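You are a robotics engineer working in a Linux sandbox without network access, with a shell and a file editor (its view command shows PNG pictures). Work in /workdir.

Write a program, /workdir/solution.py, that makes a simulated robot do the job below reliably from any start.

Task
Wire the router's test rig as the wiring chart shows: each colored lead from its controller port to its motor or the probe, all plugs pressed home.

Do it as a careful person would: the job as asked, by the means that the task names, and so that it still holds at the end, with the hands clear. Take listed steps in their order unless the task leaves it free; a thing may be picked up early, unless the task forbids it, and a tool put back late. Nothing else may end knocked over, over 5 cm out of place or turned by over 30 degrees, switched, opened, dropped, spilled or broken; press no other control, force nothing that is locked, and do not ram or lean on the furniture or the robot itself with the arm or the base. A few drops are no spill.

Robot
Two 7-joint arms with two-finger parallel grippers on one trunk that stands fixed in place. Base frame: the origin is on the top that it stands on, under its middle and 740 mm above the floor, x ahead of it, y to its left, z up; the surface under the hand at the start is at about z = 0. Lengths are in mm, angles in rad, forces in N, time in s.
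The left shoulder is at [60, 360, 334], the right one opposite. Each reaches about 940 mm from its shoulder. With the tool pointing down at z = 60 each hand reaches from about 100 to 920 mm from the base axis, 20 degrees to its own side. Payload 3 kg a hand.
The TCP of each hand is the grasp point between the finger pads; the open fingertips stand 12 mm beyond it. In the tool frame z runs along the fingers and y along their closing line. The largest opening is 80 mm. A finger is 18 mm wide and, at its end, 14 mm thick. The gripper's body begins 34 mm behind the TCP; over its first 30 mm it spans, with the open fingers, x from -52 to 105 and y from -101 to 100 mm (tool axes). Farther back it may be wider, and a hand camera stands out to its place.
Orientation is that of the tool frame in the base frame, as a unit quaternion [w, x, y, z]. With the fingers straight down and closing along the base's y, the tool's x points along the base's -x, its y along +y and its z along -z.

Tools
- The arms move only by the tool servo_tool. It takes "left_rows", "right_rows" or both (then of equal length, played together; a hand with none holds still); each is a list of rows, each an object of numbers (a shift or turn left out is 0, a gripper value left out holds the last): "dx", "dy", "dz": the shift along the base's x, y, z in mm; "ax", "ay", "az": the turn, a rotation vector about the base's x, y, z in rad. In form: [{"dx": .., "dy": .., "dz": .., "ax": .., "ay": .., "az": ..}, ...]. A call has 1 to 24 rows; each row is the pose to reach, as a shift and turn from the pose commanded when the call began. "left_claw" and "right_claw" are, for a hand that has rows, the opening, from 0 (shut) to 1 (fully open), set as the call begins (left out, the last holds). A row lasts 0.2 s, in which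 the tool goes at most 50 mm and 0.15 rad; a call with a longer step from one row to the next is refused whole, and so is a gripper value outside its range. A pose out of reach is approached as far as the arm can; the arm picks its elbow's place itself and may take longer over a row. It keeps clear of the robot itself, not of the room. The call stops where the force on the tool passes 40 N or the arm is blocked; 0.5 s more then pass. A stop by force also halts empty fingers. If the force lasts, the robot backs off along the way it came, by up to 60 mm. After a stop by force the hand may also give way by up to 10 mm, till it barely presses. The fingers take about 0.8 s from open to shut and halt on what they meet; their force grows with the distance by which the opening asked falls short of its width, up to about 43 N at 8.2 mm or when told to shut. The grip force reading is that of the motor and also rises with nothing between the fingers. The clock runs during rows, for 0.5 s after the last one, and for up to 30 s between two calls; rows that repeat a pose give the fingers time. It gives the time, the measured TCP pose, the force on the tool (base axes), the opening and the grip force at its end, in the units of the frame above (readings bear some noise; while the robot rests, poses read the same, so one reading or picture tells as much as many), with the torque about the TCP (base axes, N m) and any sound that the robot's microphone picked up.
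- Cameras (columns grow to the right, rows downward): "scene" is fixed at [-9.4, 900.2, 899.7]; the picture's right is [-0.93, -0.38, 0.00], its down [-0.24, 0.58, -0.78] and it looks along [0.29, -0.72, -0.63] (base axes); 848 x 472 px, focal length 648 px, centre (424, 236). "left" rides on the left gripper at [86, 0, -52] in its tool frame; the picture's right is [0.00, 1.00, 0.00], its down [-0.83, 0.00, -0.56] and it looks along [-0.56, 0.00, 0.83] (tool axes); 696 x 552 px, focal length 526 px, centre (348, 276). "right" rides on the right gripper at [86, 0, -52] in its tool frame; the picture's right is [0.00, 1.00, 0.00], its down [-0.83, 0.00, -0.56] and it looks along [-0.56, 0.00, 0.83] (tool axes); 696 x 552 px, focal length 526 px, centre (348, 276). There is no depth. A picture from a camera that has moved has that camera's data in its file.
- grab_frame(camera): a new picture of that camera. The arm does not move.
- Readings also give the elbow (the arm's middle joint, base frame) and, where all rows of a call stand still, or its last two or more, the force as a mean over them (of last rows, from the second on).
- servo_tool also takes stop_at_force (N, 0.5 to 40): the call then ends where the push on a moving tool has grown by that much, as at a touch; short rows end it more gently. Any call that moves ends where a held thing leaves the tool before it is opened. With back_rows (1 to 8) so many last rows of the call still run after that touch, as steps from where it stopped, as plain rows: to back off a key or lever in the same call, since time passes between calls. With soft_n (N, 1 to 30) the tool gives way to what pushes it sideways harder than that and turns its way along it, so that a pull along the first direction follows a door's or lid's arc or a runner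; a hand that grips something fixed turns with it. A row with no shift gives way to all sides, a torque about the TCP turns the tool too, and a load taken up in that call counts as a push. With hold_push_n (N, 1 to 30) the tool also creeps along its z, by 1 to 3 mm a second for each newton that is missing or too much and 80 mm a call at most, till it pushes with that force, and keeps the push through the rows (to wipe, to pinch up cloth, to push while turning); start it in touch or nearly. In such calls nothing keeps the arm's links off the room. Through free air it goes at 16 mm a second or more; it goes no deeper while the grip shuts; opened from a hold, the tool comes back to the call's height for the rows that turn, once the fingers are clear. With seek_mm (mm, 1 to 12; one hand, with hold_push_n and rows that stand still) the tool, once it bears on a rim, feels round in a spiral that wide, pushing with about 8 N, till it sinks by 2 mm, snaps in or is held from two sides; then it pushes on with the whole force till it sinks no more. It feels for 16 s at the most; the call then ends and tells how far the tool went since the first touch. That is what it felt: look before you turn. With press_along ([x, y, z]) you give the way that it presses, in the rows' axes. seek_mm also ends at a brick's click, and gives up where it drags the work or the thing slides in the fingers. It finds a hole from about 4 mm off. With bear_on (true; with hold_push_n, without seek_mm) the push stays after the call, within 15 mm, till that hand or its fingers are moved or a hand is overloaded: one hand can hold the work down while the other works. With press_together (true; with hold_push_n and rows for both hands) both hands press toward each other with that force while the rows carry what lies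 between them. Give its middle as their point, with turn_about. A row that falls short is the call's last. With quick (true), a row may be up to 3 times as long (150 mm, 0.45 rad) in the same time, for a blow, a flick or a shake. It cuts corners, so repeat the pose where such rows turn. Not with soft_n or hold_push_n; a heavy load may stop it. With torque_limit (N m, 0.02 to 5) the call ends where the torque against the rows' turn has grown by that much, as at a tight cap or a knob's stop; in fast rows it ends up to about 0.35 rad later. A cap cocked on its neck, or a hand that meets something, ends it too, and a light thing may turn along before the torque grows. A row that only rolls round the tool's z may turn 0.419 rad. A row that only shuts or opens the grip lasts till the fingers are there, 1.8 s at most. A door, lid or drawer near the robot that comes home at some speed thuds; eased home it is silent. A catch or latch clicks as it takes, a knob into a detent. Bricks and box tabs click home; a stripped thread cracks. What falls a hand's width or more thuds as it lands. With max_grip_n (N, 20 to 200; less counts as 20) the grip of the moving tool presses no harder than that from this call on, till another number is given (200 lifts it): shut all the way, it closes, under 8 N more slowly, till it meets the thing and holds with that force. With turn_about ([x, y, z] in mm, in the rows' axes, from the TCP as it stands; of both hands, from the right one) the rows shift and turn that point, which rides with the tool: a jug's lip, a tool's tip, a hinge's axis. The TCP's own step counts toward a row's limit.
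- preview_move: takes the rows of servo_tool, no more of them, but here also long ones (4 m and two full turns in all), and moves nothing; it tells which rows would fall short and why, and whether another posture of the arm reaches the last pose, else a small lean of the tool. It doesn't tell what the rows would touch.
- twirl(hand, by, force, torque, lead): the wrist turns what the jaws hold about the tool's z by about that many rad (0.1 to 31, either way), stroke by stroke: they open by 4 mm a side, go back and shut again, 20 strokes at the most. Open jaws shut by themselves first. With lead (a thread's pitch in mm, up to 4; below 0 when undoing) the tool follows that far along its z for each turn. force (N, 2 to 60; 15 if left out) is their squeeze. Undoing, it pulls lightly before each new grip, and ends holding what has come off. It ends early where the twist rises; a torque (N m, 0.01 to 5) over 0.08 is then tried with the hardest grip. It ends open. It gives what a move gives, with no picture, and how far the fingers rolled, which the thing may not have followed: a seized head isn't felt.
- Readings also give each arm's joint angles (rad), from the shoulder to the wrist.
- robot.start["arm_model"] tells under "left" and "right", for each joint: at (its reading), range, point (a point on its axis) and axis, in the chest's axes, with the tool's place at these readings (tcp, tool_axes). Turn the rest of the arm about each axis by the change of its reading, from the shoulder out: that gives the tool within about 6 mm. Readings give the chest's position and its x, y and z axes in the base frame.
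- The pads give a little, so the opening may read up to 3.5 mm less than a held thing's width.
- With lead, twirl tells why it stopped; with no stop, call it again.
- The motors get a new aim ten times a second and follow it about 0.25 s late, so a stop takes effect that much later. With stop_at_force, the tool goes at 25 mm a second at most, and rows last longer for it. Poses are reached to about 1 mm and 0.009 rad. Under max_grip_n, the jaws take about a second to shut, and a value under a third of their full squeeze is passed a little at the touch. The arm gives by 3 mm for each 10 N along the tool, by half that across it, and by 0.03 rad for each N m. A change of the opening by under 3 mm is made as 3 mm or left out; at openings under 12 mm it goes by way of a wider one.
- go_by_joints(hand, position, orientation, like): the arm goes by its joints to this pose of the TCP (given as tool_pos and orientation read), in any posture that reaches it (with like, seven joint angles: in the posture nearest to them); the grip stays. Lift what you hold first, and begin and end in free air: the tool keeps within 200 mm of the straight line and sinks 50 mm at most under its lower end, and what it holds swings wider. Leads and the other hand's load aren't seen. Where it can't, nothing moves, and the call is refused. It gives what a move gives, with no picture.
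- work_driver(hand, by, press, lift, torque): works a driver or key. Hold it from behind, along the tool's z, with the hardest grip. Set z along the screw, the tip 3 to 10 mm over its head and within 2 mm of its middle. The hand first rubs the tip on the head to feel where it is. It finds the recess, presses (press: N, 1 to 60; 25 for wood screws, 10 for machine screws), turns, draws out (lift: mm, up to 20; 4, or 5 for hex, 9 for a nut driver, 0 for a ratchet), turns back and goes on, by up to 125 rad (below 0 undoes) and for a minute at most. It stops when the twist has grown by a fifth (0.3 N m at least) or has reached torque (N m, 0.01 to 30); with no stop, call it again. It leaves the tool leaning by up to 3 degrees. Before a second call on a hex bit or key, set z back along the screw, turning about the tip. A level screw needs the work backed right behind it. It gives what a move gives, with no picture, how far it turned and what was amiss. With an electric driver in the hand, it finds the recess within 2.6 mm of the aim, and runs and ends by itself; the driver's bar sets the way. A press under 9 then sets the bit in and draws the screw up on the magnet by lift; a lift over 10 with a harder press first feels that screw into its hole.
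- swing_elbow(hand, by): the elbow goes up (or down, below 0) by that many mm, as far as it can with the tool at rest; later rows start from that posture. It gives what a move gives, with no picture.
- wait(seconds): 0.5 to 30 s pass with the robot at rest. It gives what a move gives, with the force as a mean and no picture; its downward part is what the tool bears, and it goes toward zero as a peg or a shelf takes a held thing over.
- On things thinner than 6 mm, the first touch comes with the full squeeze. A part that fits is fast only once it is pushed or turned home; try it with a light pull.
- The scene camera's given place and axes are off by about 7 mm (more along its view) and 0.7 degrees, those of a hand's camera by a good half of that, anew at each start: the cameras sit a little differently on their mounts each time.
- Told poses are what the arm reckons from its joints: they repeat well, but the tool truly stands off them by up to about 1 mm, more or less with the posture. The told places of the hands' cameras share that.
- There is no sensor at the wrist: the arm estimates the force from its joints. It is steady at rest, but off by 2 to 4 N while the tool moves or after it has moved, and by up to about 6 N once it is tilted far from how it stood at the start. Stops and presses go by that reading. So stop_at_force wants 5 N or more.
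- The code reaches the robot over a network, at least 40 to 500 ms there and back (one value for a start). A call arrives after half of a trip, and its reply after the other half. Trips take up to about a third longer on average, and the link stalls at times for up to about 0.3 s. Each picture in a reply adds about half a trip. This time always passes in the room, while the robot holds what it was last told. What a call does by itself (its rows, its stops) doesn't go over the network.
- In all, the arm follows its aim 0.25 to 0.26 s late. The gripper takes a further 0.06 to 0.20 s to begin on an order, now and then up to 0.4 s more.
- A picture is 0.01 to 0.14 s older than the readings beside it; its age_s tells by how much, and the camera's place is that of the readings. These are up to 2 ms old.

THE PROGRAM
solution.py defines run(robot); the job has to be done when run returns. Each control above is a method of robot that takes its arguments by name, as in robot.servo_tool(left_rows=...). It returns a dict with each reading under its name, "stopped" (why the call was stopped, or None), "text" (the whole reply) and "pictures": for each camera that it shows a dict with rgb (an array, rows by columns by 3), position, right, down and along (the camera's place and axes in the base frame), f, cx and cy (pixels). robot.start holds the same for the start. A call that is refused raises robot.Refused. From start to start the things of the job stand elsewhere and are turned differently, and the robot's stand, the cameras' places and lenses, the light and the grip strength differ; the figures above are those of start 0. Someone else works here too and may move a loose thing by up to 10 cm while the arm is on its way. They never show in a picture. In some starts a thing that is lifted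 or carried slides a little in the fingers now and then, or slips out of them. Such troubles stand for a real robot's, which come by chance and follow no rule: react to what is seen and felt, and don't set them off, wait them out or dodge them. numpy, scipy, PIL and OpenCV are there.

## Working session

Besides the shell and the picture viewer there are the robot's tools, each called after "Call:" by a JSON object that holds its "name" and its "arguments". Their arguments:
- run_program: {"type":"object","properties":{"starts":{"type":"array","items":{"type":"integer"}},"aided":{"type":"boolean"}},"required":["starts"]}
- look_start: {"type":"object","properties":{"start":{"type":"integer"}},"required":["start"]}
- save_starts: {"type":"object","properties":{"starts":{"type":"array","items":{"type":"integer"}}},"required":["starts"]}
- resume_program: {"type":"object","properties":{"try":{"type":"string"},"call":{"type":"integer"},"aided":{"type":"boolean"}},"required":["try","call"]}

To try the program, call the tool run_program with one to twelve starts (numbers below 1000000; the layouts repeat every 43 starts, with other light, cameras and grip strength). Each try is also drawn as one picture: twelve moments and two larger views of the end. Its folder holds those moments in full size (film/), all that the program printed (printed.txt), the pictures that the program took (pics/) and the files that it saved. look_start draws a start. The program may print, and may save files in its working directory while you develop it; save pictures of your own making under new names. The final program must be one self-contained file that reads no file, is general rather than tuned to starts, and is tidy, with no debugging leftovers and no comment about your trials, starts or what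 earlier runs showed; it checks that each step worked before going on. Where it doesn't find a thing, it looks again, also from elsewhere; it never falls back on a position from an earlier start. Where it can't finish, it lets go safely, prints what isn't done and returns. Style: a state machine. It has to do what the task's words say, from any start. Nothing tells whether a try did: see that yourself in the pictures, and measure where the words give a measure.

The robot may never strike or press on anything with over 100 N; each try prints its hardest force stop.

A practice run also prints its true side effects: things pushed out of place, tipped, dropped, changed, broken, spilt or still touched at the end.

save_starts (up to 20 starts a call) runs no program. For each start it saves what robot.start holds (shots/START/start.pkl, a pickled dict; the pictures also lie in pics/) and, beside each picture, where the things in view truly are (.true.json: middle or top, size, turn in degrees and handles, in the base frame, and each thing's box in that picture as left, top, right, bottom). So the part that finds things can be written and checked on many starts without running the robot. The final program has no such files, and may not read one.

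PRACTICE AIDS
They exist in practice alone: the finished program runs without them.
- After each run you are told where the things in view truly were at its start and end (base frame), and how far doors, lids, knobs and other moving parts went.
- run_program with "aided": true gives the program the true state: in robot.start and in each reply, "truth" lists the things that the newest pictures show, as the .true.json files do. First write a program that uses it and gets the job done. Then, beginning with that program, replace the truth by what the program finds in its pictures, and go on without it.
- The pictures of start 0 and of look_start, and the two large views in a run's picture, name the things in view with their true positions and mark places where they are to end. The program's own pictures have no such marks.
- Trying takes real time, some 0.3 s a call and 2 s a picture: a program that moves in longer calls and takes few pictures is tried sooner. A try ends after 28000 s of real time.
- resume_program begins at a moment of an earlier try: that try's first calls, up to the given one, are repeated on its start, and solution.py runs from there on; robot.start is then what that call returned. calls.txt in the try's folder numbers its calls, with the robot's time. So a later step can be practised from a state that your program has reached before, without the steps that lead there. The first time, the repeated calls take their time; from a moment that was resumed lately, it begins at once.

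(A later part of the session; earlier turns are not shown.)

```bash
cd /workdir; cat dev/src/d_plugs.py dev/src/e_arm.py
```

```text
# ---------------------------------------------------------------- the leads

def rings(*sections):
    """Points round the x axis, for each (x, radius)."""
    circle = level(np.linspace(0, 2 * np.pi, 24, endpoint=False))[:, :2]
    return np.array([[x, *(radius * spoke)] for x, radius in sections for spoke in circle])


def box(low, high, radius=0.0):
    """Points that span a box with rounded edges."""
    spokes = unit(np.array([s for s in itertools.product((0, 1, 2), repeat=3) if sum(s) == 2]))
    middle, half = np.add(high, low) / 2, np.subtract(high, low) / 2
    return np.unique([middle + np.array(signs) * (half - radius + radius * spoke)
                      for signs in itertools.product((1, -1), repeat=3) for spoke in spokes], axis=0)


FLAT_BODY = box(-BODY / 2, BODY / 2, 2.0)
ROUND_BODY = rings((-16, 7.42), (16, 7.42))
FLAT_NOSE = box([16, -7.25, -4.25], [NOSE_TIP - 1, 7.25, 4.25])
ROUND_NOSE = rings((16, 2.7), (23, 2.7), (25, 1.5))
TAIL = rings((-16, 4.7), (-28, 3.2))
FOOTPRINT = np.array([[x, y, 7.5] for x in np.arange(-27.5, 26, 2.5) for y in np.arange(-10, 11, 2.5)
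                      if abs(x) < 17 or abs(y) < 6])


@dataclass(eq=False)
class Plug:
    """A plug's pose: its x points to the nose, its z away from the side that it lies on.

    A flat plug is `on_edge` if that is a narrow side, and `covered` if another cable runs over it.
    """
    color: str
    centre: np.ndarray
    axes: np.ndarray
    on_edge: bool = False
    covered: bool = False
    score: float = 0.0

    @property
    def is_round(self):
        return CHART[self.color] == "PROBE"

    @property
    def width(self):
        return BODY[2] if self.is_round or self.on_edge else BODY[1]

    @property
    def height(self):
        return BODY[1] if self.on_edge else BODY[2]

    @property
    def heading(self):
        return np.arctan2(self.axes[1, 0], self.axes[0, 0])

    @property
    def pitch(self):
        return -np.arcsin(self.axes[2, 0])

    @property
    def body(self):
        return self.place(ROUND_BODY if self.is_round else FLAT_BODY[:, [0, 2, 1]] if self.on_edge else FLAT_BODY)

    @property
    def nose(self):
        return self.place(ROUND_NOSE if self.is_round else FLAT_NOSE[:, [0, 2, 1]] if self.on_edge else FLAT_NOSE)

    def place(self, points):
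        return self.centre + np.asarray(points) @ self.axes.T

    def seen_from(self, position, axes):
        """The plug's pose in the frame of a tool."""
        return replace(self, centre=(self.centre - position) @ axes, axes=axes.T @ self.axes)

    def carried_to(self, position, axes):
        """The other way round: where the held plug is when the tool is at that pose."""
        return replace(self, centre=position + axes @ self.centre, axes=axes @ self.axes)

    def moved(self, change):
        """Shifted and turned by `change`, which counts along and about the plug's own axes."""
        return replace(self, centre=self.place(change[:3]), axes=self.axes @ Rotation.from_rotvec(change[3:]).as_matrix())


def lying(color, point, heading, on_edge=False):
    return Plug(color, np.array([point[0], point[1], BODY[1 if on_edge else 2] / 2]), turn(UP, heading), on_edge)


def hull_of(view, points):
    pixels = view.project(points)
    return pixels[cv2.convexHull(pixels.astype(np.float32), returnPoints=False)[:, 0]]


def outside_hull(hull, pixels):
    """How far the pixels lie outside a convex outline (below zero inside it)."""
    normals = unit((np.roll(hull, -1, 0) - hull)[:, ::-1] * [1, -1])
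    return (pixels @ normals.T - (hull * normals).sum(1)).max(1)


def outside_color(view, plug, pixels):
    """The same for the patch in which the plug shows its color: its body less the nose or tail in front of it."""
    distance = outside_hull(hull_of(view, plug.body), pixels)
    ahead = (view.position - plug.centre) @ plug.axes[:, 0]
    if abs(ahead) > BODY[0] / 2:
        cover = plug.nose if ahead > 0 else plug.place(TAIL)
        distance = np.maximum(distance, -outside_hull(hull_of(view, cover), pixels))
    return distance


def color_share(view, plug, mask=None):
    """The share of that patch which does show the color, or else which lies in `mask`."""
    hull = hull_of(view, plug.body)
    pixels = np.stack(np.meshgrid(*np.linspace(hull.min(0), hull.max(0), 24).T), -1).reshape(-1, 2)
    pixels = pixels[(outside_color(view, plug, pixels) < 0) & view.holds(pixels)]
    return sample(view.masks[plug.color] if mask is None else mask, pixels, 0).mean() if len(pixels) > 30 else 0.0


def color_edges(view, guess, wanted):
    """Pixels on the outline of the plug's color, near where `guess` would show and `wanted` holds."""
    mask = view.masks[guess.color]
    contours = cv2.findContours(mask, cv2.RETR_LIST, cv2.CHAIN_APPROX_NONE)[0]
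    pixels = np.vstack([np.zeros((0, 1, 2)), *contours])[:, 0] + 0.5
    near = outside_hull(hull_of(view, guess.body), pixels) < 8 * view.scale(guess.centre)
    pixels = pixels[view.holds(pixels, 4) & near & wanted(pixels)]
    pixels = pixels[::1 + len(pixels) // 160]
    soft = cv2.GaussianBlur(mask.astype(np.float32), (0, 0), 1.5)
    normals = unit(1e-9 + np.stack([sample(soft, pixels - d) - sample(soft, pixels + d) for d in np.eye(2)], -1))
    chroma = view.chroma * cv2.dilate(mask, np.ones((7, 7), np.uint8)) * (mask | (view.any_color == 0))
    return pixels + falling_edges(chroma, pixels, normals, 2)[:, None] * normals


def is_bulky(view, plug, pixels):
    """Whether the pixels lie at a patch of the plug's color that is too thick for a cable."""
    scale = view.scale(plug.centre)
    core = cv2.distanceTransform(view.masks[plug.color], cv2.DIST_L2, 5) > 3.4 * scale
    return sample(cv2.distanceTransform((~core).astype(np.uint8), cv2.DIST_L2, 5), pixels) < 6.5 * scale


def is_beside(view, points, pixels):
    return outside_hull(hull_of(view, points), pixels) > 0


def fit_plug(view, guess, slack, wanted):
    """Fit the plug to the `wanted` part of its color's outline; `slack` tells how far it may be from `guess`."""
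    pixels, scale = color_edges(view, guess, wanted), view.scale(guess.centre)
    if len(pixels) < 30:
        return replace(guess, score=0.0)
    fits = []
    for tolerances in (np.geomspace(2.0, 0.2, 12), np.geomspace(0.5, 0.2, 8)):
        plug = guess.moved(robust_fit(lambda change: outside_color(view, guess.moved(change), pixels) / scale,
                                      slack, tolerances, 40 / len(pixels)))
        misfit = np.abs(outside_color(view, plug, pixels))
        on_outline = np.sum(misfit < 0.6 + 0.3 * scale) / (np.sum(misfit < 1 + 3 * scale) + 5)
        plug.score = color_share(view, plug) * on_outline
        fits.append(plug)
        if plug.score > 0.75:
            break
    return max(fits, key=lambda fit: fit.score)


def tail_evidence(view, plug):
    """How clearly the black tail, and then the cable, leave the plug's back end: from 0 to 1."""
    tail = view.project(plug.place([[x, y, 2] for x in (-21, -23, -25) for y in (-1, 1)]))
    cable = view.project(plug.place([[x, y, z] for x in (-33, -37) for y in (-3, 0, 3) for z in (0, -3)]))
    nose = view.project(plug.place([[x, 0, 2] for x in (21, 23, 25)]))
    dark = [np.clip(1.3 - 2 * sample(view.brightness, p), 0, 1) * (1 - sample(view.any_color, p, 0))
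            for p in (tail, nose)]
    wired = min(1.0, 3 * sample(view.masks[plug.color], cable, 0).mean())
    return dark[0].mean() * (0.5 + 0.5 * wired) - 0.3 * dark[1].mean() + 0.1 * wired


def find_plugs(view, color, allowed, slack):
    """The loose plugs of one color. They are the patches too thick for a cable, in the `allowed` pixels."""
    mask = view.masks[color] & allowed
    mask |= cv2.morphologyEx(mask, cv2.MORPH_CLOSE, np.ones((13, 13), np.uint8)) & view.any_color
    pixels = np.column_stack([columns, rows]) + 0.5
    depth = (view.at_height(pixels, BODY[2] / 2) - view.position) @ view.axes[:, 2]
    thick = np.zeros_like(mask)
    thick[rows, columns] = cv2.distanceTransform(mask, cv2.DIST_L2, 5)[rows, columns] * depth / view.focal > 5.3
    count, _, _, middles = cv2.connectedComponentsWithStats(thick)
    plugs = []
    for middle in middles[1:count]:
        fits = []
        for on_edge in (False, True):
            point = view.at_height(middle + 0.5, BODY[1 if on_edge else 2] / 2)
            guess = max((lying(color, point, h, on_edge) for h in np.linspace(-np.pi, np.pi, 36, endpoint=False)),
                        key=lambda p: tail_evidence(view, p) + color_share(view, p))
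            fits.append(fit_plug(view, guess, slack, partial(is_bulky, view, guess)))
            if guess.is_round or fits[0].score > 0.88:
                break
        doubt = np.interp(view.scale(point), [1.5, 2.5], [0.24, 0.08])
        plug = max(fits, key=lambda fit: fit.score - doubt * fit.on_edge)
        plug.score *= np.clip(0.2 + 1.6 * tail_evidence(view, plug), 0, 1)
        plug.covered = color_share(view, plug, view.any_color - view.masks[color]) > 0.06
        plugs.append(plug)
    return [plug for plug in plugs if plug.score > 0.15]


def find_crossings(view, color):
    """Where other leads run over this one, so that its color is broken off: pairs of their color and a point."""
    _, pieces, sizes, _ = cv2.connectedComponentsWithStats(view.masks[color])
    pieces = np.where(sizes[pieces, cv2.CC_STAT_AREA] > 25, pieces, 0).astype(np.uint16)
    window = np.ones((31, 31), np.uint8)
    between_two = cv2.dilate(pieces, window) > cv2.erode(pieces - 1, window).astype(int) + 1
    return [(other, view.at_height(pixel, CABLE)) for other in CHART if other != color
            for pixel in cv2.connectedComponentsWithStats(view.masks[other] * between_two)[3][1:]]


def depth_in_socket(view, seated):
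    """How much deeper than `seated` a plug appears to sit, or None if there is none."""
    front = seated.place(box([12, -14, -9], [40, 14, 9]))
    plug = fit_plug(view, seated.moved([-3, 0, 0, 0, 0, 0]), SEATED_SLACK,
                    lambda pixels: is_bulky(view, seated, pixels) & is_beside(view, front, pixels))
    return (plug.centre - seated.centre) @ seated.axes[:, 0] if plug.score > 0.4 else None


def fit_held(view, expected):
    """The plug as it is seen between the fingers."""
    cable = expected.place(box([-60, -6, -3], [-25, 6, 6]))
    return fit_plug(view, expected, HELD_SLACK, partial(is_beside, view, cable))


class Scene:
    """The loose plugs and points on the cables that some views show on the table."""

    def __init__(self, views, rig, slack):
        self.rig = rig
        self.crossings = {color: [hit for view in views for hit in find_crossings(view, color)] for color in CHART}
        found, points = [], {color: [] for color in CHART}
        for view in views:
            rows, columns = np.nonzero(view.any_color)
            spots = view.at_height(np.column_stack([columns, rows]) + 0.5, CABLE / 2)
            local = rig.local(spots)
            allowed = np.zeros_like(view.any_color)
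            allowed[rows, columns] = (~rig.hides(view.position, spots) & (spots[:, 0] > 40)
                                      & (local[:, 0] < BOARD_DEPTH - 20) & (np.abs(spots[:, 1]) < 720))
            plugs = [plug for color in CHART for plug in find_plugs(view, color, allowed, slack)]
            for plug in plugs:
                plug.score *= 1.0 if view.shows(plug.place([[30, 0, 0], [-40, 0, 0]])).all() else 0.5
                outline = hull_of(view, plug.centre + 1.2 * (plug.body - plug.centre))
                own = cv2.fillConvexPoly(np.zeros_like(allowed), outline.astype(np.int32), 1) & view.masks[plug.color]
                allowed[own > 0] = 0
            found += [plug for plug in plugs if rig.local(plug.centre)[0] < 20 or rig.clearance([plug.centre]) > 0]
            for color in CHART:
                points[color].append(spots[(view.masks[color] & allowed)[rows, columns] > 0])
        self.cables = {color: np.unique(np.round(np.vstack(p) / 2.5), axis=0) * 2.5 for color, p in points.items()}
        self.plugs, wanted = [], Counter(socket.color for socket in rig.sockets if not socket.filled)
        for plug in sorted(found, key=lambda p: -p.score):
            same = self.of(plug.color)
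            if len(same) < wanted[plug.color] and all(np.linalg.norm(p.centre - plug.centre) > 22 for p in same):
                self.plugs.append(plug)
        self.missing = [color for color in CHART if len(self.of(color)) < wanted[color]]

    def of(self, color):
        return [plug for plug in self.plugs if plug.color == color]

    def refine(self, view, point):
        """Take over what a closer view shows round that point. From its side, a plug on edge looks like a flat one."""
        def close(places):
            return np.linalg.norm((places - point)[..., :2], axis=-1) < 45

        near = Scene([view], self.rig, NEAR_SLACK)
        for plug in near.plugs:
            from_side = abs(unit((plug.centre - view.position)[:2]) @ plug.axes[:2, 0]) < 0.5
            if from_side and plug.centre[2] > BODY[2] / 2 + 0.7:
                plug.on_edge |= any(old.on_edge and np.linalg.norm(old.centre - plug.centre) < 15
                                    for old in self.of(plug.color))
        self.plugs = ([plug for plug in self.plugs if not close(plug.centre)]
                      + [plug for plug in near.plugs if close(plug.centre)])
        for color, points in self.cables.items():
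            self.cables[color] = np.vstack([points[~close(points)], near.cables[color][close(near.cables[color])]])

    def tops(self, color):
        """How high each point of a cable reaches: it rises toward the sockets that it hangs from."""
        tops = np.full(len(self.cables[color]), CABLE)
        for socket in self.rig.plugged(color):
            distance = np.linalg.norm(self.cables[color] - socket.point, axis=1)
            tops = np.maximum(tops, np.interp(distance, [80, 185], [SOCKET_HEIGHT, CABLE]))
        return tops

    def obstacles(self, plug, but_cable=False):
        """Points on all else that lies about; their z is the height of its top."""
        parts = []
        for color, points in self.cables.items():
            distance = np.linalg.norm(points - plug.centre, axis=1)
            tops = np.maximum(self.tops(color), (plug.covered & (distance < 40)) * (plug.height + CABLE))
            wanted = np.full(len(points), True) if color != plug.color else (distance > 48) & (not but_cable)
            parts.append(np.column_stack([points[:, :2], tops])[wanted])
        parts += [other.place(FOOTPRINT) for other in self.plugs
                  if other.color != plug.color or np.linalg.norm(other.centre - plug.centre) > 22]
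        return np.vstack(parts)

    def along_cable(self, color, start):
        """The cable's points and how far along it each is from `start`; stretches of it may be hidden."""
        points = np.vstack([start, self.cables[color]])
        tree = KDTree(points[:, :2])
        near, far = (tree.sparse_distance_matrix(tree, gap, output_type="coo_matrix").tocsr() for gap in (15, 110))
        distance = dijkstra(near.maximum(minimum_spanning_tree(far)), directed=False, indices=0)
        return points[np.isfinite(distance)][1:], distance[np.isfinite(distance)][1:]

    def cable_at(self, color, point):
        """The cable's middle and heading at that point, or None where it is not one straight strand."""
        near = self.cables[color][np.linalg.norm(self.cables[color][:, :2] - point[:2], axis=1) < 15]
        if len(near) < 12:
            return None
        _, spread, ways = np.linalg.svd(near[:, :2] - near[:, :2].mean(0), full_matrices=False)
        return (near.mean(0), np.arctan2(ways[0, 1], ways[0, 0])) if spread[1] < 0.42 * spread[0] else None


# ---------------------------------------------------------------- arms

# How far the arm is kept unfolded on a route, in the order in which these are tried.
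SPANS = (290, 340, 245)


@cache
def hand_shape(opening):
    palm = [(x * half, y * 101, z) for half, z in ((22, -34), (32, -52), (32, -80))
            for x in np.linspace(-1, 1, 9) for y in np.linspace(-1, 1, 19) if 1 in (abs(x), abs(y))]
    fittings = [(x, y, z) for y in (-26, 0, 26)
                for x, z in ((-52, -45), (-53, -62), (-53, -82), (-50, -105), (60, -56), (92, -49), (105, -66))]
    fingers = [(x, side * (opening / 2 + y), z) for x in (-9, 9) for side in (-1, 1)
               for y, z in ((0, 12.5), (15, 12.5), (20, -6), (26, -25))]
    return np.array(palm + fittings + fingers)


def hand_points(pose, opening):
    """Points on the outside of the hand, at the pose and on the way down to it."""
    points = pose[0] + hand_shape(opening) @ pose[1].T
    return np.vstack([points + rise * UP for rise in (0, 14, 28)])


class Arm:
    """One arm: straight moves through waypoints, each a (position, axes) pair, and its camera."""

    def __init__(self, robot, hand):
        self.robot, self.hand, self.side = robot, hand, HANDS[hand]
        self.rig = None
        self.home = (np.array([415.0, 375.0 * self.side, 380.0]),
                     turn([1, 0, 0], -0.34 * self.side) @ tool_axes(0, 0.25))
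        self.aside = np.array([400.0, 620.0 * self.side, 400.0]), tool_axes(0.65 * self.side, 0.1)
        self.home_joints = np.array([0.3, -0.85, -0.4, 2.7, 0.0, 1.0, -3.15])
        self.shoulder = (np.array(robot.start["chest position"])
                         + np.array(robot.start["chest axes"]).T @ robot.start["arm_model"][hand]["point"][1])
        self.note(robot.start)

    def note(self, reply, aim=None):
        """Take over a reply's readings. Rows count from `self.aim`, the pose last commanded."""
        self.reply = reply
        w, x, y, z = reply[f"{self.hand}_orientation"]
        self.position = np.array(reply[f"{self.hand}_tool_pos"])
        self.axes = Rotation.from_quat([x, y, z, w]).as_matrix()
        self.force = np.array(reply[f"{self.hand}_contact_force"])
        self.width = reply[f"{self.hand}_grip_width"]
        self.joints = np.array(reply[f"{self.hand}_joint angles"])
        self.aim = aim if aim is not None and self.is_at(aim, 1.3, 0.012) else (self.position, self.axes)

    def is_at(self, pose, shift, angle):
        return (np.linalg.norm(self.position - pose[0]) < shift
                and np.linalg.norm(rotvec(self.axes @ pose[1].T)) < angle)

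    def row(self, pose):
        values = np.concatenate([pose[0] - self.aim[0], rotvec(pose[1] @ self.aim[1].T)])
        return dict(zip(("dx", "dy", "dz", "ax", "ay", "az"), values.tolist()))

    def outward_heading(self, axes):
        """The tool's heading, counted toward the arm's own side and on round the back, as the wrist can turn."""
        return wrap(self.side * np.arctan2(axes[1, 0], axes[0, 0]) - 1.1) + 1.1

    def swing(self, first, last):
        """How far the hand turns about the vertical from one pose to another."""
        return self.side * (self.outward_heading(last[1]) - self.outward_heading(first[1]))

    def between(self, first, last, share):
        """The pose part of the way from one pose to another."""
        swing = self.swing(first, last)
        tilt = rotvec(first[1].T @ turn(UP, -swing) @ last[1])
        return (first[0] + share * (last[0] - first[0]),
                turn(UP, share * swing) @ first[1] @ Rotation.from_rotvec(share * tilt).as_matrix())

    def steps(self, waypoints, stride):
        poses = []
        for first, last in zip([self.aim, *waypoints], waypoints):
            angle = 2 * np.linalg.norm(rotvec(self.between(first, last, 0.5)[1] @ first[1].T))
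            count = int(np.ceil(max(np.linalg.norm(last[0] - first[0]) / stride, angle / 0.135, 0.5)))
            poses += [self.between(first, last, step / count) for step in range(1, count + 1)]
        return poses

    def span(self, pose):
        """How far the arm is unfolded at the pose, and the way from the shoulder to the wrist."""
        out = pose[0] - WRIST * pose[1][:, 2] - self.shoulder
        return np.hypot(np.hypot(*out[:2]) - 88, out[2]), out

    def unfolded(self, pose, least):
        """The pose with the wrist leant and shifted outward till the arm spans `least`, and clear of the rig."""
        span, out = self.span(pose)
        if span >= least:
            return pose
        outward, tilt = unit(out * [1, 1, 0]), min((least - span) / WRIST, 0.4)
        position = pose[0] + (least - span - WRIST * tilt) * outward
        axes = turn(np.cross(UP, outward), tilt) @ pose[1]
        while self.rig.clearance(hand_points((position, axes), self.width)) < 20:
            position = position + 10 * UP
        return position, axes

    def route(self, stops, least):
        """Waypoints along the stops that bend round the shoulder where the arm would fold too far."""
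        poses = [self.between(first, last, share) for first, last in zip(stops, stops[1:]) for share in (0, 1 / 3, 2 / 3)]
        return [self.unfolded(pose, least) for pose in poses + [stops[-1]]] + [stops[-1]]

    def servo(self, poses, opening=None, **options):
        if opening is not None:
            options[f"{self.hand}_claw"] = opening / 80
        self.note(self.robot.servo_tool(**{f"{self.hand}_rows": [self.row(p) for p in poses]}, **options), poses[-1])

    @property
    def hindered(self):
        return bool(self.reply["stopped"]) or any("out of reach" in key for key in self.reply)

    def move(self, waypoints, stride=45.0, **options):
        """Returns whether the arm got through unhindered."""
        poses = self.steps(waypoints, stride)
        while poses:
            part, poses = poses[:20], poses[20:]
            self.servo(part, **options)
            if self.hindered:
                return False
            if poses:
                self.aim = part[-1]
        return True

    def shift(self, offset, **options):
        return self.move([(self.aim[0] + offset, self.aim[1])], **options)

    def touch_down(self, pose):
        """Go down to the pose gently. A stop counts as a touch only if a force remains or if it comes again."""
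        for _ in range(3):
            self.aim, height = (self.position, self.axes), self.position[2]
            self.move([raised(pose, (height + pose[0][2]) / 2), pose], stride=2.7, stop_at_force=6)
            if self.position[2] < pose[0][2] + 1.5 or self.force[2] > 5 or self.position[2] > height - 1:
                break

    def grip(self, opening):
        self.servo([self.aim], opening)

    def travel(self, stops, stride=45.0, **options):
        """Go through the stops, in free air, by the first route that the arm can follow."""
        route = next(filter(self.can_follow, (self.route([self.aim, *stops], least) for least in SPANS)), None)
        return route is not None and self.move(route, stride, **options)

    def gate(self, pose):
        """The place in the free corridor from which the hand goes down to that pose."""
        return np.array([np.clip(pose[0][0], CORRIDOR, self.home[0][0]), pose[0][1], max(pose[0][2], 190)]), pose[1]

    def climb(self):
        """Raise the hand by swinging the arm about its shoulder, which works even with the wrist at its end."""
        out, axes = self.position - self.shoulder, self.axes
        swings = [turn(np.cross(out, UP), angle) for angle in np.arange(0, 0.9, 0.1)]
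        poses = [(self.shoulder + swing @ out, swing @ axes) for swing in swings]
        self.move([pose for pose in poses if pose[0][2] < 320], stride=25)

    def go_home(self):
        """Up, out into the corridor and home; by the joints if that fails or leaves the arm in an odd posture."""
        for _ in range(3):
            if self.position[2] < CARRY_HEIGHT - 5:
                self.move([raised(self.aim, CARRY_HEIGHT)], stride=20)
            if not self.is_at(self.home, 10, 0.1) and not self.travel([self.gate(self.aim), self.home]):
                self.climb()
            if self.is_at(self.home, 10, 0.1) and np.abs(self.joints - self.home_joints).max() < 0.9:
                return True
            if self.position[2] > 200 and self.go_by_joints(self.home, self.home_joints):
                return True
        return self.is_at(self.home, 60, 0.4)

    def ease(self, pose):
        """Roughly how far the pose lies inside the arm's reach and away from the other arm's foot (mm)."""
        position, axes = pose
        span, out = self.span(pose)
        heading = self.outward_heading(axes)
        roll = heading - self.side * np.arctan2(out[1], out[0])
        apart = np.linalg.norm(([position, self.shoulder + out] - self.shoulder * [1, -1, 1])[:, :2], axis=1).min()
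        return min(span - 190, 700 - span, apart - 195, 150 * min(roll + 0.45, 5.0 - roll, heading + 1.5, 3.8 - heading))

    def strain(self, pose):
        """What speaks against a pose that the arm can just reach, or only folded up."""
        ease = self.ease(pose)
        return max(0, 20 - ease) + max(0, 80 - ease) / 15 + max(0, 305 - self.span(pose)[0]) / 6

    def can_follow(self, waypoints):
        try:
            reply = self.robot.preview_move(**{f"{self.hand}_rows": [self.row(p) for p in waypoints]})
        except self.robot.Refused:
            return False
        return "fall short" not in reply["text"]

    def go_by_joints(self, pose, like):
        x, y, z, w = Rotation.from_matrix(pose[1]).as_quat().tolist()
        try:
            self.note(self.robot.go_by_joints(hand=self.hand, position=pose[0].tolist(), orientation=[w, x, y, z],
                                              like=[float(j) for j in like]), pose)
        except self.robot.Refused:
            return False
        return self.is_at(pose, 10, 0.1)

    def look(self):
        view = View(self.robot.grab_frame(camera=self.hand)["pictures"][self.hand])
        return view.corrected(self.rig.mounts[self.hand]) if self.rig else view


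def move_together(robot, goals):
    """Move both arms at once, each straight to its pose."""
    count = max(len(arm.steps([pose], 45.0)) for arm, pose in goals)
    starts = [arm.aim for arm, _ in goals]
    for first in range(0, count, 20):
        shares = np.arange(first + 1, min(first + 20, count) + 1) / count
        paths = [[arm.between(start, pose, share) for share in shares] for start, (arm, pose) in zip(starts, goals)]
        reply = robot.servo_tool(**{f"{arm.hand}_rows": [arm.row(p) for p in path]
                                    for (arm, _), path in zip(goals, paths)})
        for (arm, _), path in zip(goals, paths):
            arm.note(reply, path[-1])
        if any(arm.hindered for arm, _ in goals):
            return False
    return True
```

```bash
cd /workdir; cat dev/src/f_plan.py
```

```text
# ---------------------------------------------------------------- planning

class Hold(Enum):
    SIDES = auto()
    ENDS = auto()
    CABLE = auto()


@dataclass
class Grasp:
    """A way to take a lead. `plug` is the plug as it will lie once the fingers have shut on it.

    `roll` is the way (1 or -1) in which a plug on edge is to be rolled about its length, or else 0.
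    """
    hold: Hold
    arm: Arm
    plug: Plug
    pose: tuple
    opening: float
    width: float
    cost: float
    roll: int = 0

    @property
    def lean(self):
        return np.arcsin(self.pose[1][2, 0])

    @property
    def lifted(self):
        return raised(self.pose, CARRY_HEIGHT)

    @property
    def held(self):
        """The plug in the tool's frame: the fingers draw it to their middle."""
        held = self.plug.seen_from(*self.pose)
        return replace(held, centre=held.centre * [1, 0, 1])

    def is_like(self, other):
        return ((self.hold, self.arm, self.roll) == (other.hold, other.arm, other.roll)
                and np.trace(self.pose[1] @ other.pose[1].T) > 1 + 2 * np.cos(0.7))


def tool_pose(held, plug):
    """Where the tool is when the plug that it holds as `held` lies as `plug`."""
    axes = plug.axes @ held.axes.T
    return plug.centre - axes @ held.centre, axes


def crowding(pose, opening, width, obstacles):
    """About how many square cm of other things lie where the fingertips come down and shut."""
    position, axes = pose
    tip = position + 12.5 * axes[:, 2]
    along, across = np.abs((obstacles - tip)[:, :2] @ unit(axes[:2, :2].T).T).T
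    under = (along < 11) & (across > width / 2 - 2) & (across < opening / 2 + 17)
    return 0.06 * np.sum(under & (obstacles[:, 2] > tip[2] - 1.5))


def varied(grasps):
    """The grasps, the cheapest first, without those that differ little from a cheaper one."""
    kept = []
    for grasp in sorted(grasps, key=lambda g: g.cost):
        if not any(grasp.is_like(other) and np.linalg.norm(grasp.pose[0] - other.pose[0]) < 45 for other in kept):
            kept.append(grasp)
    return kept


class Planner:
    """Weighs the ways to take each loose plug, and the places to put one down."""

    def __init__(self, arms, rig):
        self.arms, self.rig = arms, rig
        self.tried = []

    def price(self, grasp, obstacles):
        """Add what speaks against the grasp to its cost; returns whether it can be done at all."""
        arm, poses = grasp.arm, (grasp.pose, grasp.lifted)
        if min(map(arm.ease, poses)) < 0 or self.rig.clearance(hand_points(grasp.pose, grasp.opening)) < 2.5:
            return False
        grasp.cost += (max(map(arm.strain, poses)) + np.linalg.norm(grasp.pose[0] - arm.shoulder) / 150
                       + np.interp(crowding(grasp.pose, grasp.opening, grasp.width, obstacles),
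                                   [0, 0.25, 0.7, 5], [0, 12, 65, 110]))
        for old in self.tried:
            if old.hold is grasp.hold and old.plug.color == grasp.plug.color:
                near = old.arm is grasp.arm and np.linalg.norm(old.pose[0] - grasp.pose[0]) < 30
                grasp.cost += 25 if near else 3
        return True

    def side_grasps(self, plug, obstacles):
        """Fingers on the plug's sides, the camera over its nose or its tail: the grip that can press it home."""
        grasps = []
        centre = np.array([*plug.centre[:2], max(plug.centre[2], plug.height / 2)])
        pitch = np.clip(plug.pitch, -0.25, 0.15) if centre[2] > plug.height / 2 + 1.5 else 0.0
        gripped = replace(plug, centre=centre, axes=turn(UP, plug.heading) @ turn([0, 1, 0], pitch))
        for arm, back, high in itertools.product(self.arms, (0, 1), (0, 1)):
            axes = turn(UP, plug.heading) @ turn([0, 1, 0], pitch - 0.2) @ tool_axes(back * np.pi, 0)
            pose = gripped.place([-3, 0, 8.5 + 3.5 * high]), axes
            grasps.append(Grasp(Hold.SIDES, arm, gripped, pose, plug.width + 12, plug.width - PAD_SQUASH,
                                3 * back + high * (12 if plug.is_round else 6)))
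        return [grasp for grasp in grasps if self.price(grasp, obstacles)]

    def end_grasps(self, plug, obstacles, ways):
        """Fingers on the body's two ends, over nose and tail: the hand then lies along the rig and fits beside it.

        Each of the `ways` is the hand's lean, its skew to the plug, how far it is set back, and their cost.
        """
        grasps = []
        centre = np.array([*plug.centre[:2], max(plug.centre[2], plug.height / 2)])
        for arm, side, (lean, skew, back, cost) in itertools.product(self.arms, (-1, 1), ways):
            gripped = replace(plug, centre=centre, axes=turn(UP, plug.heading + skew))
            axes = tool_axes(gripped.heading + side * np.pi / 2, lean)
            depth = 10.5 + max(6.0, np.max((gripped.nose - centre) @ axes[:, 2]))
            grasps.append(Grasp(Hold.ENDS, arm, gripped, (centre - axes @ [back, 0, depth], axes), 41.0,
                                BODY[0] - PAD_SQUASH, 30 + cost + 30 * plug.covered))
        return [grasp for grasp in grasps if self.price(grasp, obstacles)]

    def moving_grasps(self, plug, obstacles):
        """End grasps that move the plug as it lies. A round one slips out of a grip that is much askew."""
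        skews = {0: 0, 0.14: 15} if plug.is_round else {0: 0, 0.15: 6, 0.3: 12}
        stances = [(0.28, 3, 0), (0.13, 3, 0), (0.28, 6, 10), (0.5, 3, 12), (0.7, 3, 25)]
        return self.end_grasps(plug, obstacles, [(lean, skew, back, cost + skews[abs(skew)])
                                                 for lean, back, cost in stances
                                                 for skew in {*skews, *np.negative(list(skews))}])

    def rolling_grasps(self, plug, obstacles):
        """End grasps with the hand leant far over, so that leaning it the other way lays a plug on edge flat."""
        grasps = self.end_grasps(plug, obstacles, [(-0.55, 0, 3, 0), (0.82, 0, 3, 0)])
        for grasp in grasps:
            grasp.roll = int(np.sign(-grasp.lean * grasp.pose[1][:, 1] @ plug.axes[:, 0]))
            grasp.cost += 30 * sum(old.roll == grasp.roll and old.plug.color == plug.color for old in self.tried)
        return grasps

    def cable_grasps(self, scene, plug, points, costs):
        """Fingers on the plug's cable, at any of the points that lies on the table."""
        obstacles = np.vstack([scene.obstacles(plug, but_cable=True), plug.place(FOOTPRINT)])
        grasps = []
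        for point, cost in zip(points, costs):
            strand = scene.cable_at(plug.color, point)
            if strand and all(np.linalg.norm(point - socket.point) > 150 for socket in self.rig.plugged(plug.color)):
                for arm, way in itertools.product(self.arms, (0, np.pi)):
                    pose = np.array([*strand[0][:2], 13.5]), tool_axes(strand[1] + way, 0)
                    grasps.append(Grasp(Hold.CABLE, arm, plug, pose, 22.0, CABLE - PAD_SQUASH, cost))
        return [grasp for grasp in grasps if self.price(grasp, obstacles)]

    def socket_for(self, scene, plug):
        """The free socket on the same side as this end of the lead."""
        rest = [other.centre for other in scene.of(plug.color) if other is not plug] or scene.cables[plug.color]
        way = np.sign(plug.centre[1] - np.mean(rest, axis=0)[1]) if len(rest) else np.sign(plug.heading)
        return max(self.rig.free(plug.color), key=lambda socket: way * socket.point[1])

    def insertion(self, grasp, socket):
        """The tool's pose that seats the plug so gripped, or None if the grip or the arm does not allow it."""
        if grasp.hold is not Hold.SIDES or grasp.plug.on_edge:
            return None
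        pose = tool_pose(grasp.held, self.rig.seated(socket))
        return pose if grasp.arm.ease(pose) > 0 and abs(grasp.arm.swing(grasp.pose, pose)) < 3.5 else None

    def inserting_grasps(self, plug, socket, obstacles):
        """The side grasps, those that can seat the plug apart from those that can only move it."""
        seating, moving = [], []
        for grasp in self.side_grasps(plug, obstacles):
            pose = self.insertion(grasp, socket)
            grasp.cost += grasp.arm.strain(pose) / 2 if pose else 32
            (seating if pose else moving).append(grasp)
        return seating, moving

    def plug_grasps(self, plug, socket, obstacles):
        """All ways to take the plug itself."""
        grasps = [*itertools.chain(*self.inserting_grasps(plug, socket, obstacles)), *self.moving_grasps(plug, obstacles)]
        for grasp in grasps:
            grasp.cost += 35 * plug.on_edge
        return grasps + (self.rolling_grasps(plug, obstacles) if plug.on_edge else [])

    def drag_grasps(self, scene, plug):
        points, lengths = scene.along_cable(plug.color, plug.place([-30, 0, 0]))
        some = np.flatnonzero((lengths > 20) & (lengths < 340))[::6]
        return self.cable_grasps(scene, plug, points[some], 55 + 35 * plug.on_edge + lengths[some] / 12)

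    def fetch_grasps(self, scene, color):
        """Ways to bring a plug that is out of sight into the open, by its cable."""
        known = [plug.place([-30, 0, 0]) for plug in scene.of(color)] + self.tethers(color)
        points = scene.cables[color]
        if not len(points):
            return []
        start = points[np.argmin(np.linalg.norm(points - (known[0] if known else points.mean(0)), axis=1))]
        points, lengths = scene.along_cable(color, start)
        last = points[np.argmax(lengths)]
        way = unit(last - points[lengths > lengths.max() - 60].mean(0) + 1e-6)
        unseen = np.clip(LEAD_SPAN - 60 - lengths.max(), 30, 300)
        hidden = replace(lying(color, last + unseen * way, np.arctan2(way[1], way[0])), covered=True)
        if self.needs_hauling(hidden):
            some = np.flatnonzero((lengths > 15) & (lengths < 160))[::6]
            return self.cable_grasps(scene, hidden, points[some], 55 + lengths[some] / 12)
        some = np.flatnonzero(lengths > lengths.max() - 250)[::6]
        return self.cable_grasps(scene, hidden, points[some], 70 + (lengths.max() - lengths[some]) / 12)

    def needs_hauling(self, plug):
        """Whether this is an unseen plug behind the rig, whose lead is free to be lifted as a whole."""
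        return plug.score == 0 and self.rig.local(plug.centre)[0] > 0 and not self.rig.plugged(plug.color)

    def exposure(self, point):
        """From 0 to 1, how likely a plug at that point is to be buried under the loops before the controller."""
        return np.interp(abs(point[1] - self.rig.controller[1]), [100, 250], [1, 0])

    def in_the_way(self, scene, plug, socket):
        """What it costs that this plug and its cable will hang over other loose plugs."""
        offsets = [self.rig.local(other.centre) - self.rig.local(socket.point)
                   for other in scene.plugs if other is not plug]
        return sum(100 * (x > -115 and abs(y) < 90) + 15 * (x > -220 and abs(y) < 70) for x, y, _ in offsets)

    def pinning(self, scene, plug):
        """What it costs that lifting this end of a lead would throw aside a loose end that lies across it."""
        points, lengths = scene.along_cable(plug.color, plug.place([-30, 0, 0]))
        costs = [0]
        for color, crossing in scene.crossings[plug.color]:
            along = lengths[np.linalg.norm(points - crossing, axis=1) < 25].min(initial=LEAD_SPAN)
            lifted = 3 if self.needs_hauling(plug) else np.interp(along, [130, 330], [1, 0])
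            costs += [80 * lifted * np.interp(np.linalg.norm(other.centre - crossing), [180, 380], [1, 0])
                      for other in scene.of(color)]
        return max(costs)

    def choices(self, scene):
        """Grasps, each with the socket that its plug is meant for and the tool's goals, the best first.

        The controller's ends come early, and so do plugs that might get buried.
        """
        def weigh(option):
            goals = self.goals(scene, *option)
            best = next(goals, None)
            return best and (0.7 * max(0, best[0] - 25), (*option, itertools.chain([best], goals)))

        options = []
        for plug in scene.plugs:
            socket = self.socket_for(scene, plug)
            grasps = varied(self.plug_grasps(plug, socket, scene.obstacles(plug)) + self.drag_grasps(scene, plug))
            waiting = 45 * (not socket.on_controller) - 70 * self.exposure(plug.centre) + self.pinning(scene, plug)
            if grasps and self.insertion(grasps[0], socket):
                waiting += self.in_the_way(scene, plug, socket)
            options += [(grasp.cost + waiting, (grasp, socket)) for grasp in grasps]
        for color in scene.missing:
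            for grasp in varied(self.fetch_grasps(scene, color)):
                waiting = self.pinning(scene, grasp.plug) - 130 * self.needs_hauling(grasp.plug)
                options.append((grasp.cost + waiting, (grasp, self.rig.free(color)[0])))
        return (choice for _, choice in best_first(options, weigh))

    def like(self, scene, grasp, socket):
        """The grasps that differ little from this one, as things lie in the scene."""
        if grasp.hold is Hold.CABLE:
            points = scene.cables[grasp.plug.color]
            offsets = np.linalg.norm((points - grasp.pose[0])[:, :2], axis=1)
            some = np.flatnonzero(offsets < 25)[::3]
            grasps = self.cable_grasps(scene, grasp.plug, points[some], 55 + offsets[some] / 2)
        else:
            grasps = [g for plug in scene.of(grasp.plug.color) if np.linalg.norm(plug.centre - grasp.plug.centre) < 30
                      for g in self.plug_grasps(plug, socket, scene.obstacles(plug))]
        return [g for g in grasps if g.is_like(grasp) and g.cost < grasp.cost + 28]

    def lookout(self, grasp):
        """The pose over a grasp from which the camera sees what is to be gripped, past the rig's edge."""
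        axes = leant(grasp.pose[1], np.clip(grasp.lean, 0, 0.28) - grasp.lean)
        position = np.array([*grasp.pose[0][:2], CARRY_HEIGHT + 5])
        wanted = grasp.pose[0][None] if grasp.hold is Hold.CABLE else grasp.plug.body
        for _ in range(8):
            if not self.rig.hides(position + axes @ CAMERA + 20 * self.rig.axes[:, 0], wanted).any():
                break
            position = position - 12 * self.rig.axes[:, 0]
        return position, axes

    def place_cost(self, plug, socket, obstacles):
        """How hard the next step would be if a plug lay like this: to insert it, or to roll it flat."""
        grasps = self.rolling_grasps(plug, obstacles) if plug.on_edge else self.inserting_grasps(plug, socket, obstacles)[0]
        offsets = np.abs((obstacles - plug.centre)[:, :2] @ plug.axes[:2, :2])
        crowd = np.exp(-np.maximum(offsets - [30, 14], 0).max(1) / 8) * obstacles[:, 2] / CABLE
        return min((grasp.cost for grasp in grasps), default=200) + 4 * np.sqrt(crowd.sum())

    def tethers(self, color):
        """Where the cable of that color starts to bend, in front of the sockets that hold it."""
        return [socket.point - 80 * self.rig.axes[:, 0] for socket in self.rig.plugged(color)]

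    def towing(self, scene, plug, point, length):
        """What it costs to take the lead to `point`, holding it `length` from its other end.

        If that end is plugged in, the cable must stay slack. If it is loose, it should not be drawn to the middle.
        """
        cost = sum(2 * max(0, np.linalg.norm(point - end) + 110 - length) for end in self.tethers(plug.color))
        for other in scene.of(plug.color):
            if np.linalg.norm(other.centre - plug.centre) > 30 and np.linalg.norm(other.centre - point) > length:
                towed = point + length * unit(other.centre - point)
                cost += 130 * max(0, self.exposure(towed) - self.exposure(other.centre))
        return cost

    def laying_pose(self, grasp, held, target):
        """The tool's pose that lays the held plug on the table where `target` is, and what that costs."""
        if grasp.roll:
            changes = [(-np.sign(grasp.lean) * (1.4 - less), 100 * less) for less in (0, 0.13, 0.26)]
        else:
            changes = [(-less, 15 * less) for less in ((0, 0.17, 0.32) if grasp.hold is Hold.ENDS else (0,))]
        for change, cost in changes:
            axes = leant(tool_pose(held, target)[1], change)
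            plug = held.carried_to(np.zeros(3), axes)
            pose = np.array([*(target.centre - plug.centre)[:2], -plug.body[:, 2].min()]), axes
            if (min(grasp.arm.ease(pose), grasp.arm.ease(raised(pose, 70))) > 3
                    and abs(grasp.arm.swing(grasp.pose, pose)) < np.pi
                    and self.rig.clearance(hand_points(pose, grasp.opening)) > 5):
                return pose, cost + grasp.arm.strain(raised(pose, 70))
        return None, 0

    def resting_poses(self, scene, grasp, held, socket):
        """Poses that lay the held plug down in a free place and in line with its springy cable, with their costs."""
        def weigh(point):
            heading = np.arctan2(*(point - anchor)[1::-1])
            pose, cost = self.laying_pose(grasp, held, lying(plug.color, point, heading))
            back = point + 8 * unit(plug.centre - point + 1e-6)
            sprung = (lying(plug.color, back, heading + swing, plug.on_edge and not grasp.roll) for swing in (-0.25, 0.25))
            return pose and (cost + np.mean([self.place_cost(lain, socket, obstacles) for lain in sprung]), pose)

        plug = grasp.plug
        obstacles = scene.obstacles(plug, but_cable=True)
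        points, lengths = scene.along_cable(plug.color, plug.place([-30, 0, 0]))
        anchor = points[np.argmin(np.abs(lengths - 170))] if lengths.max(initial=0) > 100 else plug.place([-200, 0, 0])
        options = []
        for x, dy in itertools.product(np.arange(-232, -99, 12), np.arange(-200, 201, 25)):
            point = np.array([self.rig.origin[0] + x, plug.centre[1] + dy, BODY[2] / 2])
            pushed = np.linalg.norm(plug.centre - anchor) - np.linalg.norm(point - anchor)
            options.append((np.linalg.norm(point - plug.centre) / 20 + abs(x + 150) / 10 + max(0, pushed) / 3
                            + self.towing(scene, plug, point, LEAD_SPAN), point))
        return best_first(options, weigh)

    def drag_goals(self, scene, grasp, socket):
        """Poses to take the held cable to, so that the plug that trails behind is easy to grip, with their costs."""
        def weigh(goal):
            way = np.linspace(start + 10 * UP, goal, 16)
            if any(grasp.arm.ease((point + 25 * UP, axes)) < 0
                   or self.rig.clearance(hand_points((point, axes), grasp.opening)) < 2 for point in way[::-3]):
                return None
            end = plug.centre[:2]
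            for point in way[:, :2]:
                end = point + min(trail, np.linalg.norm(end - point)) * unit(end - point)
            target = lying(plug.color, end, np.arctan2(*(end - goal[:2])[::-1]), plug.on_edge)
            cost = (np.mean([self.place_cost(target.moved([lag, 0, 0, 0, 0, 0]), socket, obstacles) for lag in (0, 30)])
                    + 100 * (np.linalg.norm(target.centre - plug.centre) < 40)
                    + 2 * max(0, self.rig.local(target.centre)[0] + 30))
            return cost, (goal, axes)

        plug, (start, axes) = grasp.plug, grasp.pose
        obstacles = scene.obstacles(plug, but_cable=True)
        trail = np.linalg.norm((plug.centre - start)[:2])
        leash = LEAD_SPAN - trail
        for tether in self.tethers(plug.color):
            points, lengths = scene.along_cable(plug.color, tether)
            offsets = np.linalg.norm((points - start)[:, :2], axis=1)
            leash = min(leash, 90 + lengths[offsets < 20].max(initial=np.linalg.norm(start - tether) + 30))
        goals = [np.array([self.rig.origin[0] + x, start[1] + dy, 20.0])
                 for x, dy in itertools.product(np.arange(-255, -94, 32), np.arange(-360, 361, 30))]
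        return best_first([(np.linalg.norm(goal - start) / 15 + self.towing(scene, plug, goal, leash), goal)
                           for goal in goals], weigh)

    def hauling_goals(self, grasp):
        """Poses from which the held lead hangs free, over the place where its far end is to lie, with their costs."""
        (_, y, _), axes = grasp.pose
        way = np.sign(self.rig.controller[1] - y)
        for span in range(480, 200, -20):
            pose = np.array([self.rig.origin[0] - 140, y + way * span, LEAD_SPAN + 20]), axes
            if grasp.arm.ease(pose) > 20:
                yield (480 - span) / 5, pose

    def goals(self, scene, grasp, socket):
        """Where the tool may go with what it grips, and what that costs, the best first."""
        if self.needs_hauling(grasp.plug):
            return self.hauling_goals(grasp)
        if grasp.hold is Hold.CABLE:
            return self.drag_goals(scene, grasp, socket)
        pose = self.insertion(grasp, socket)
        return iter([(0, pose)]) if pose else self.resting_poses(scene, grasp, grasp.held, socket)
```

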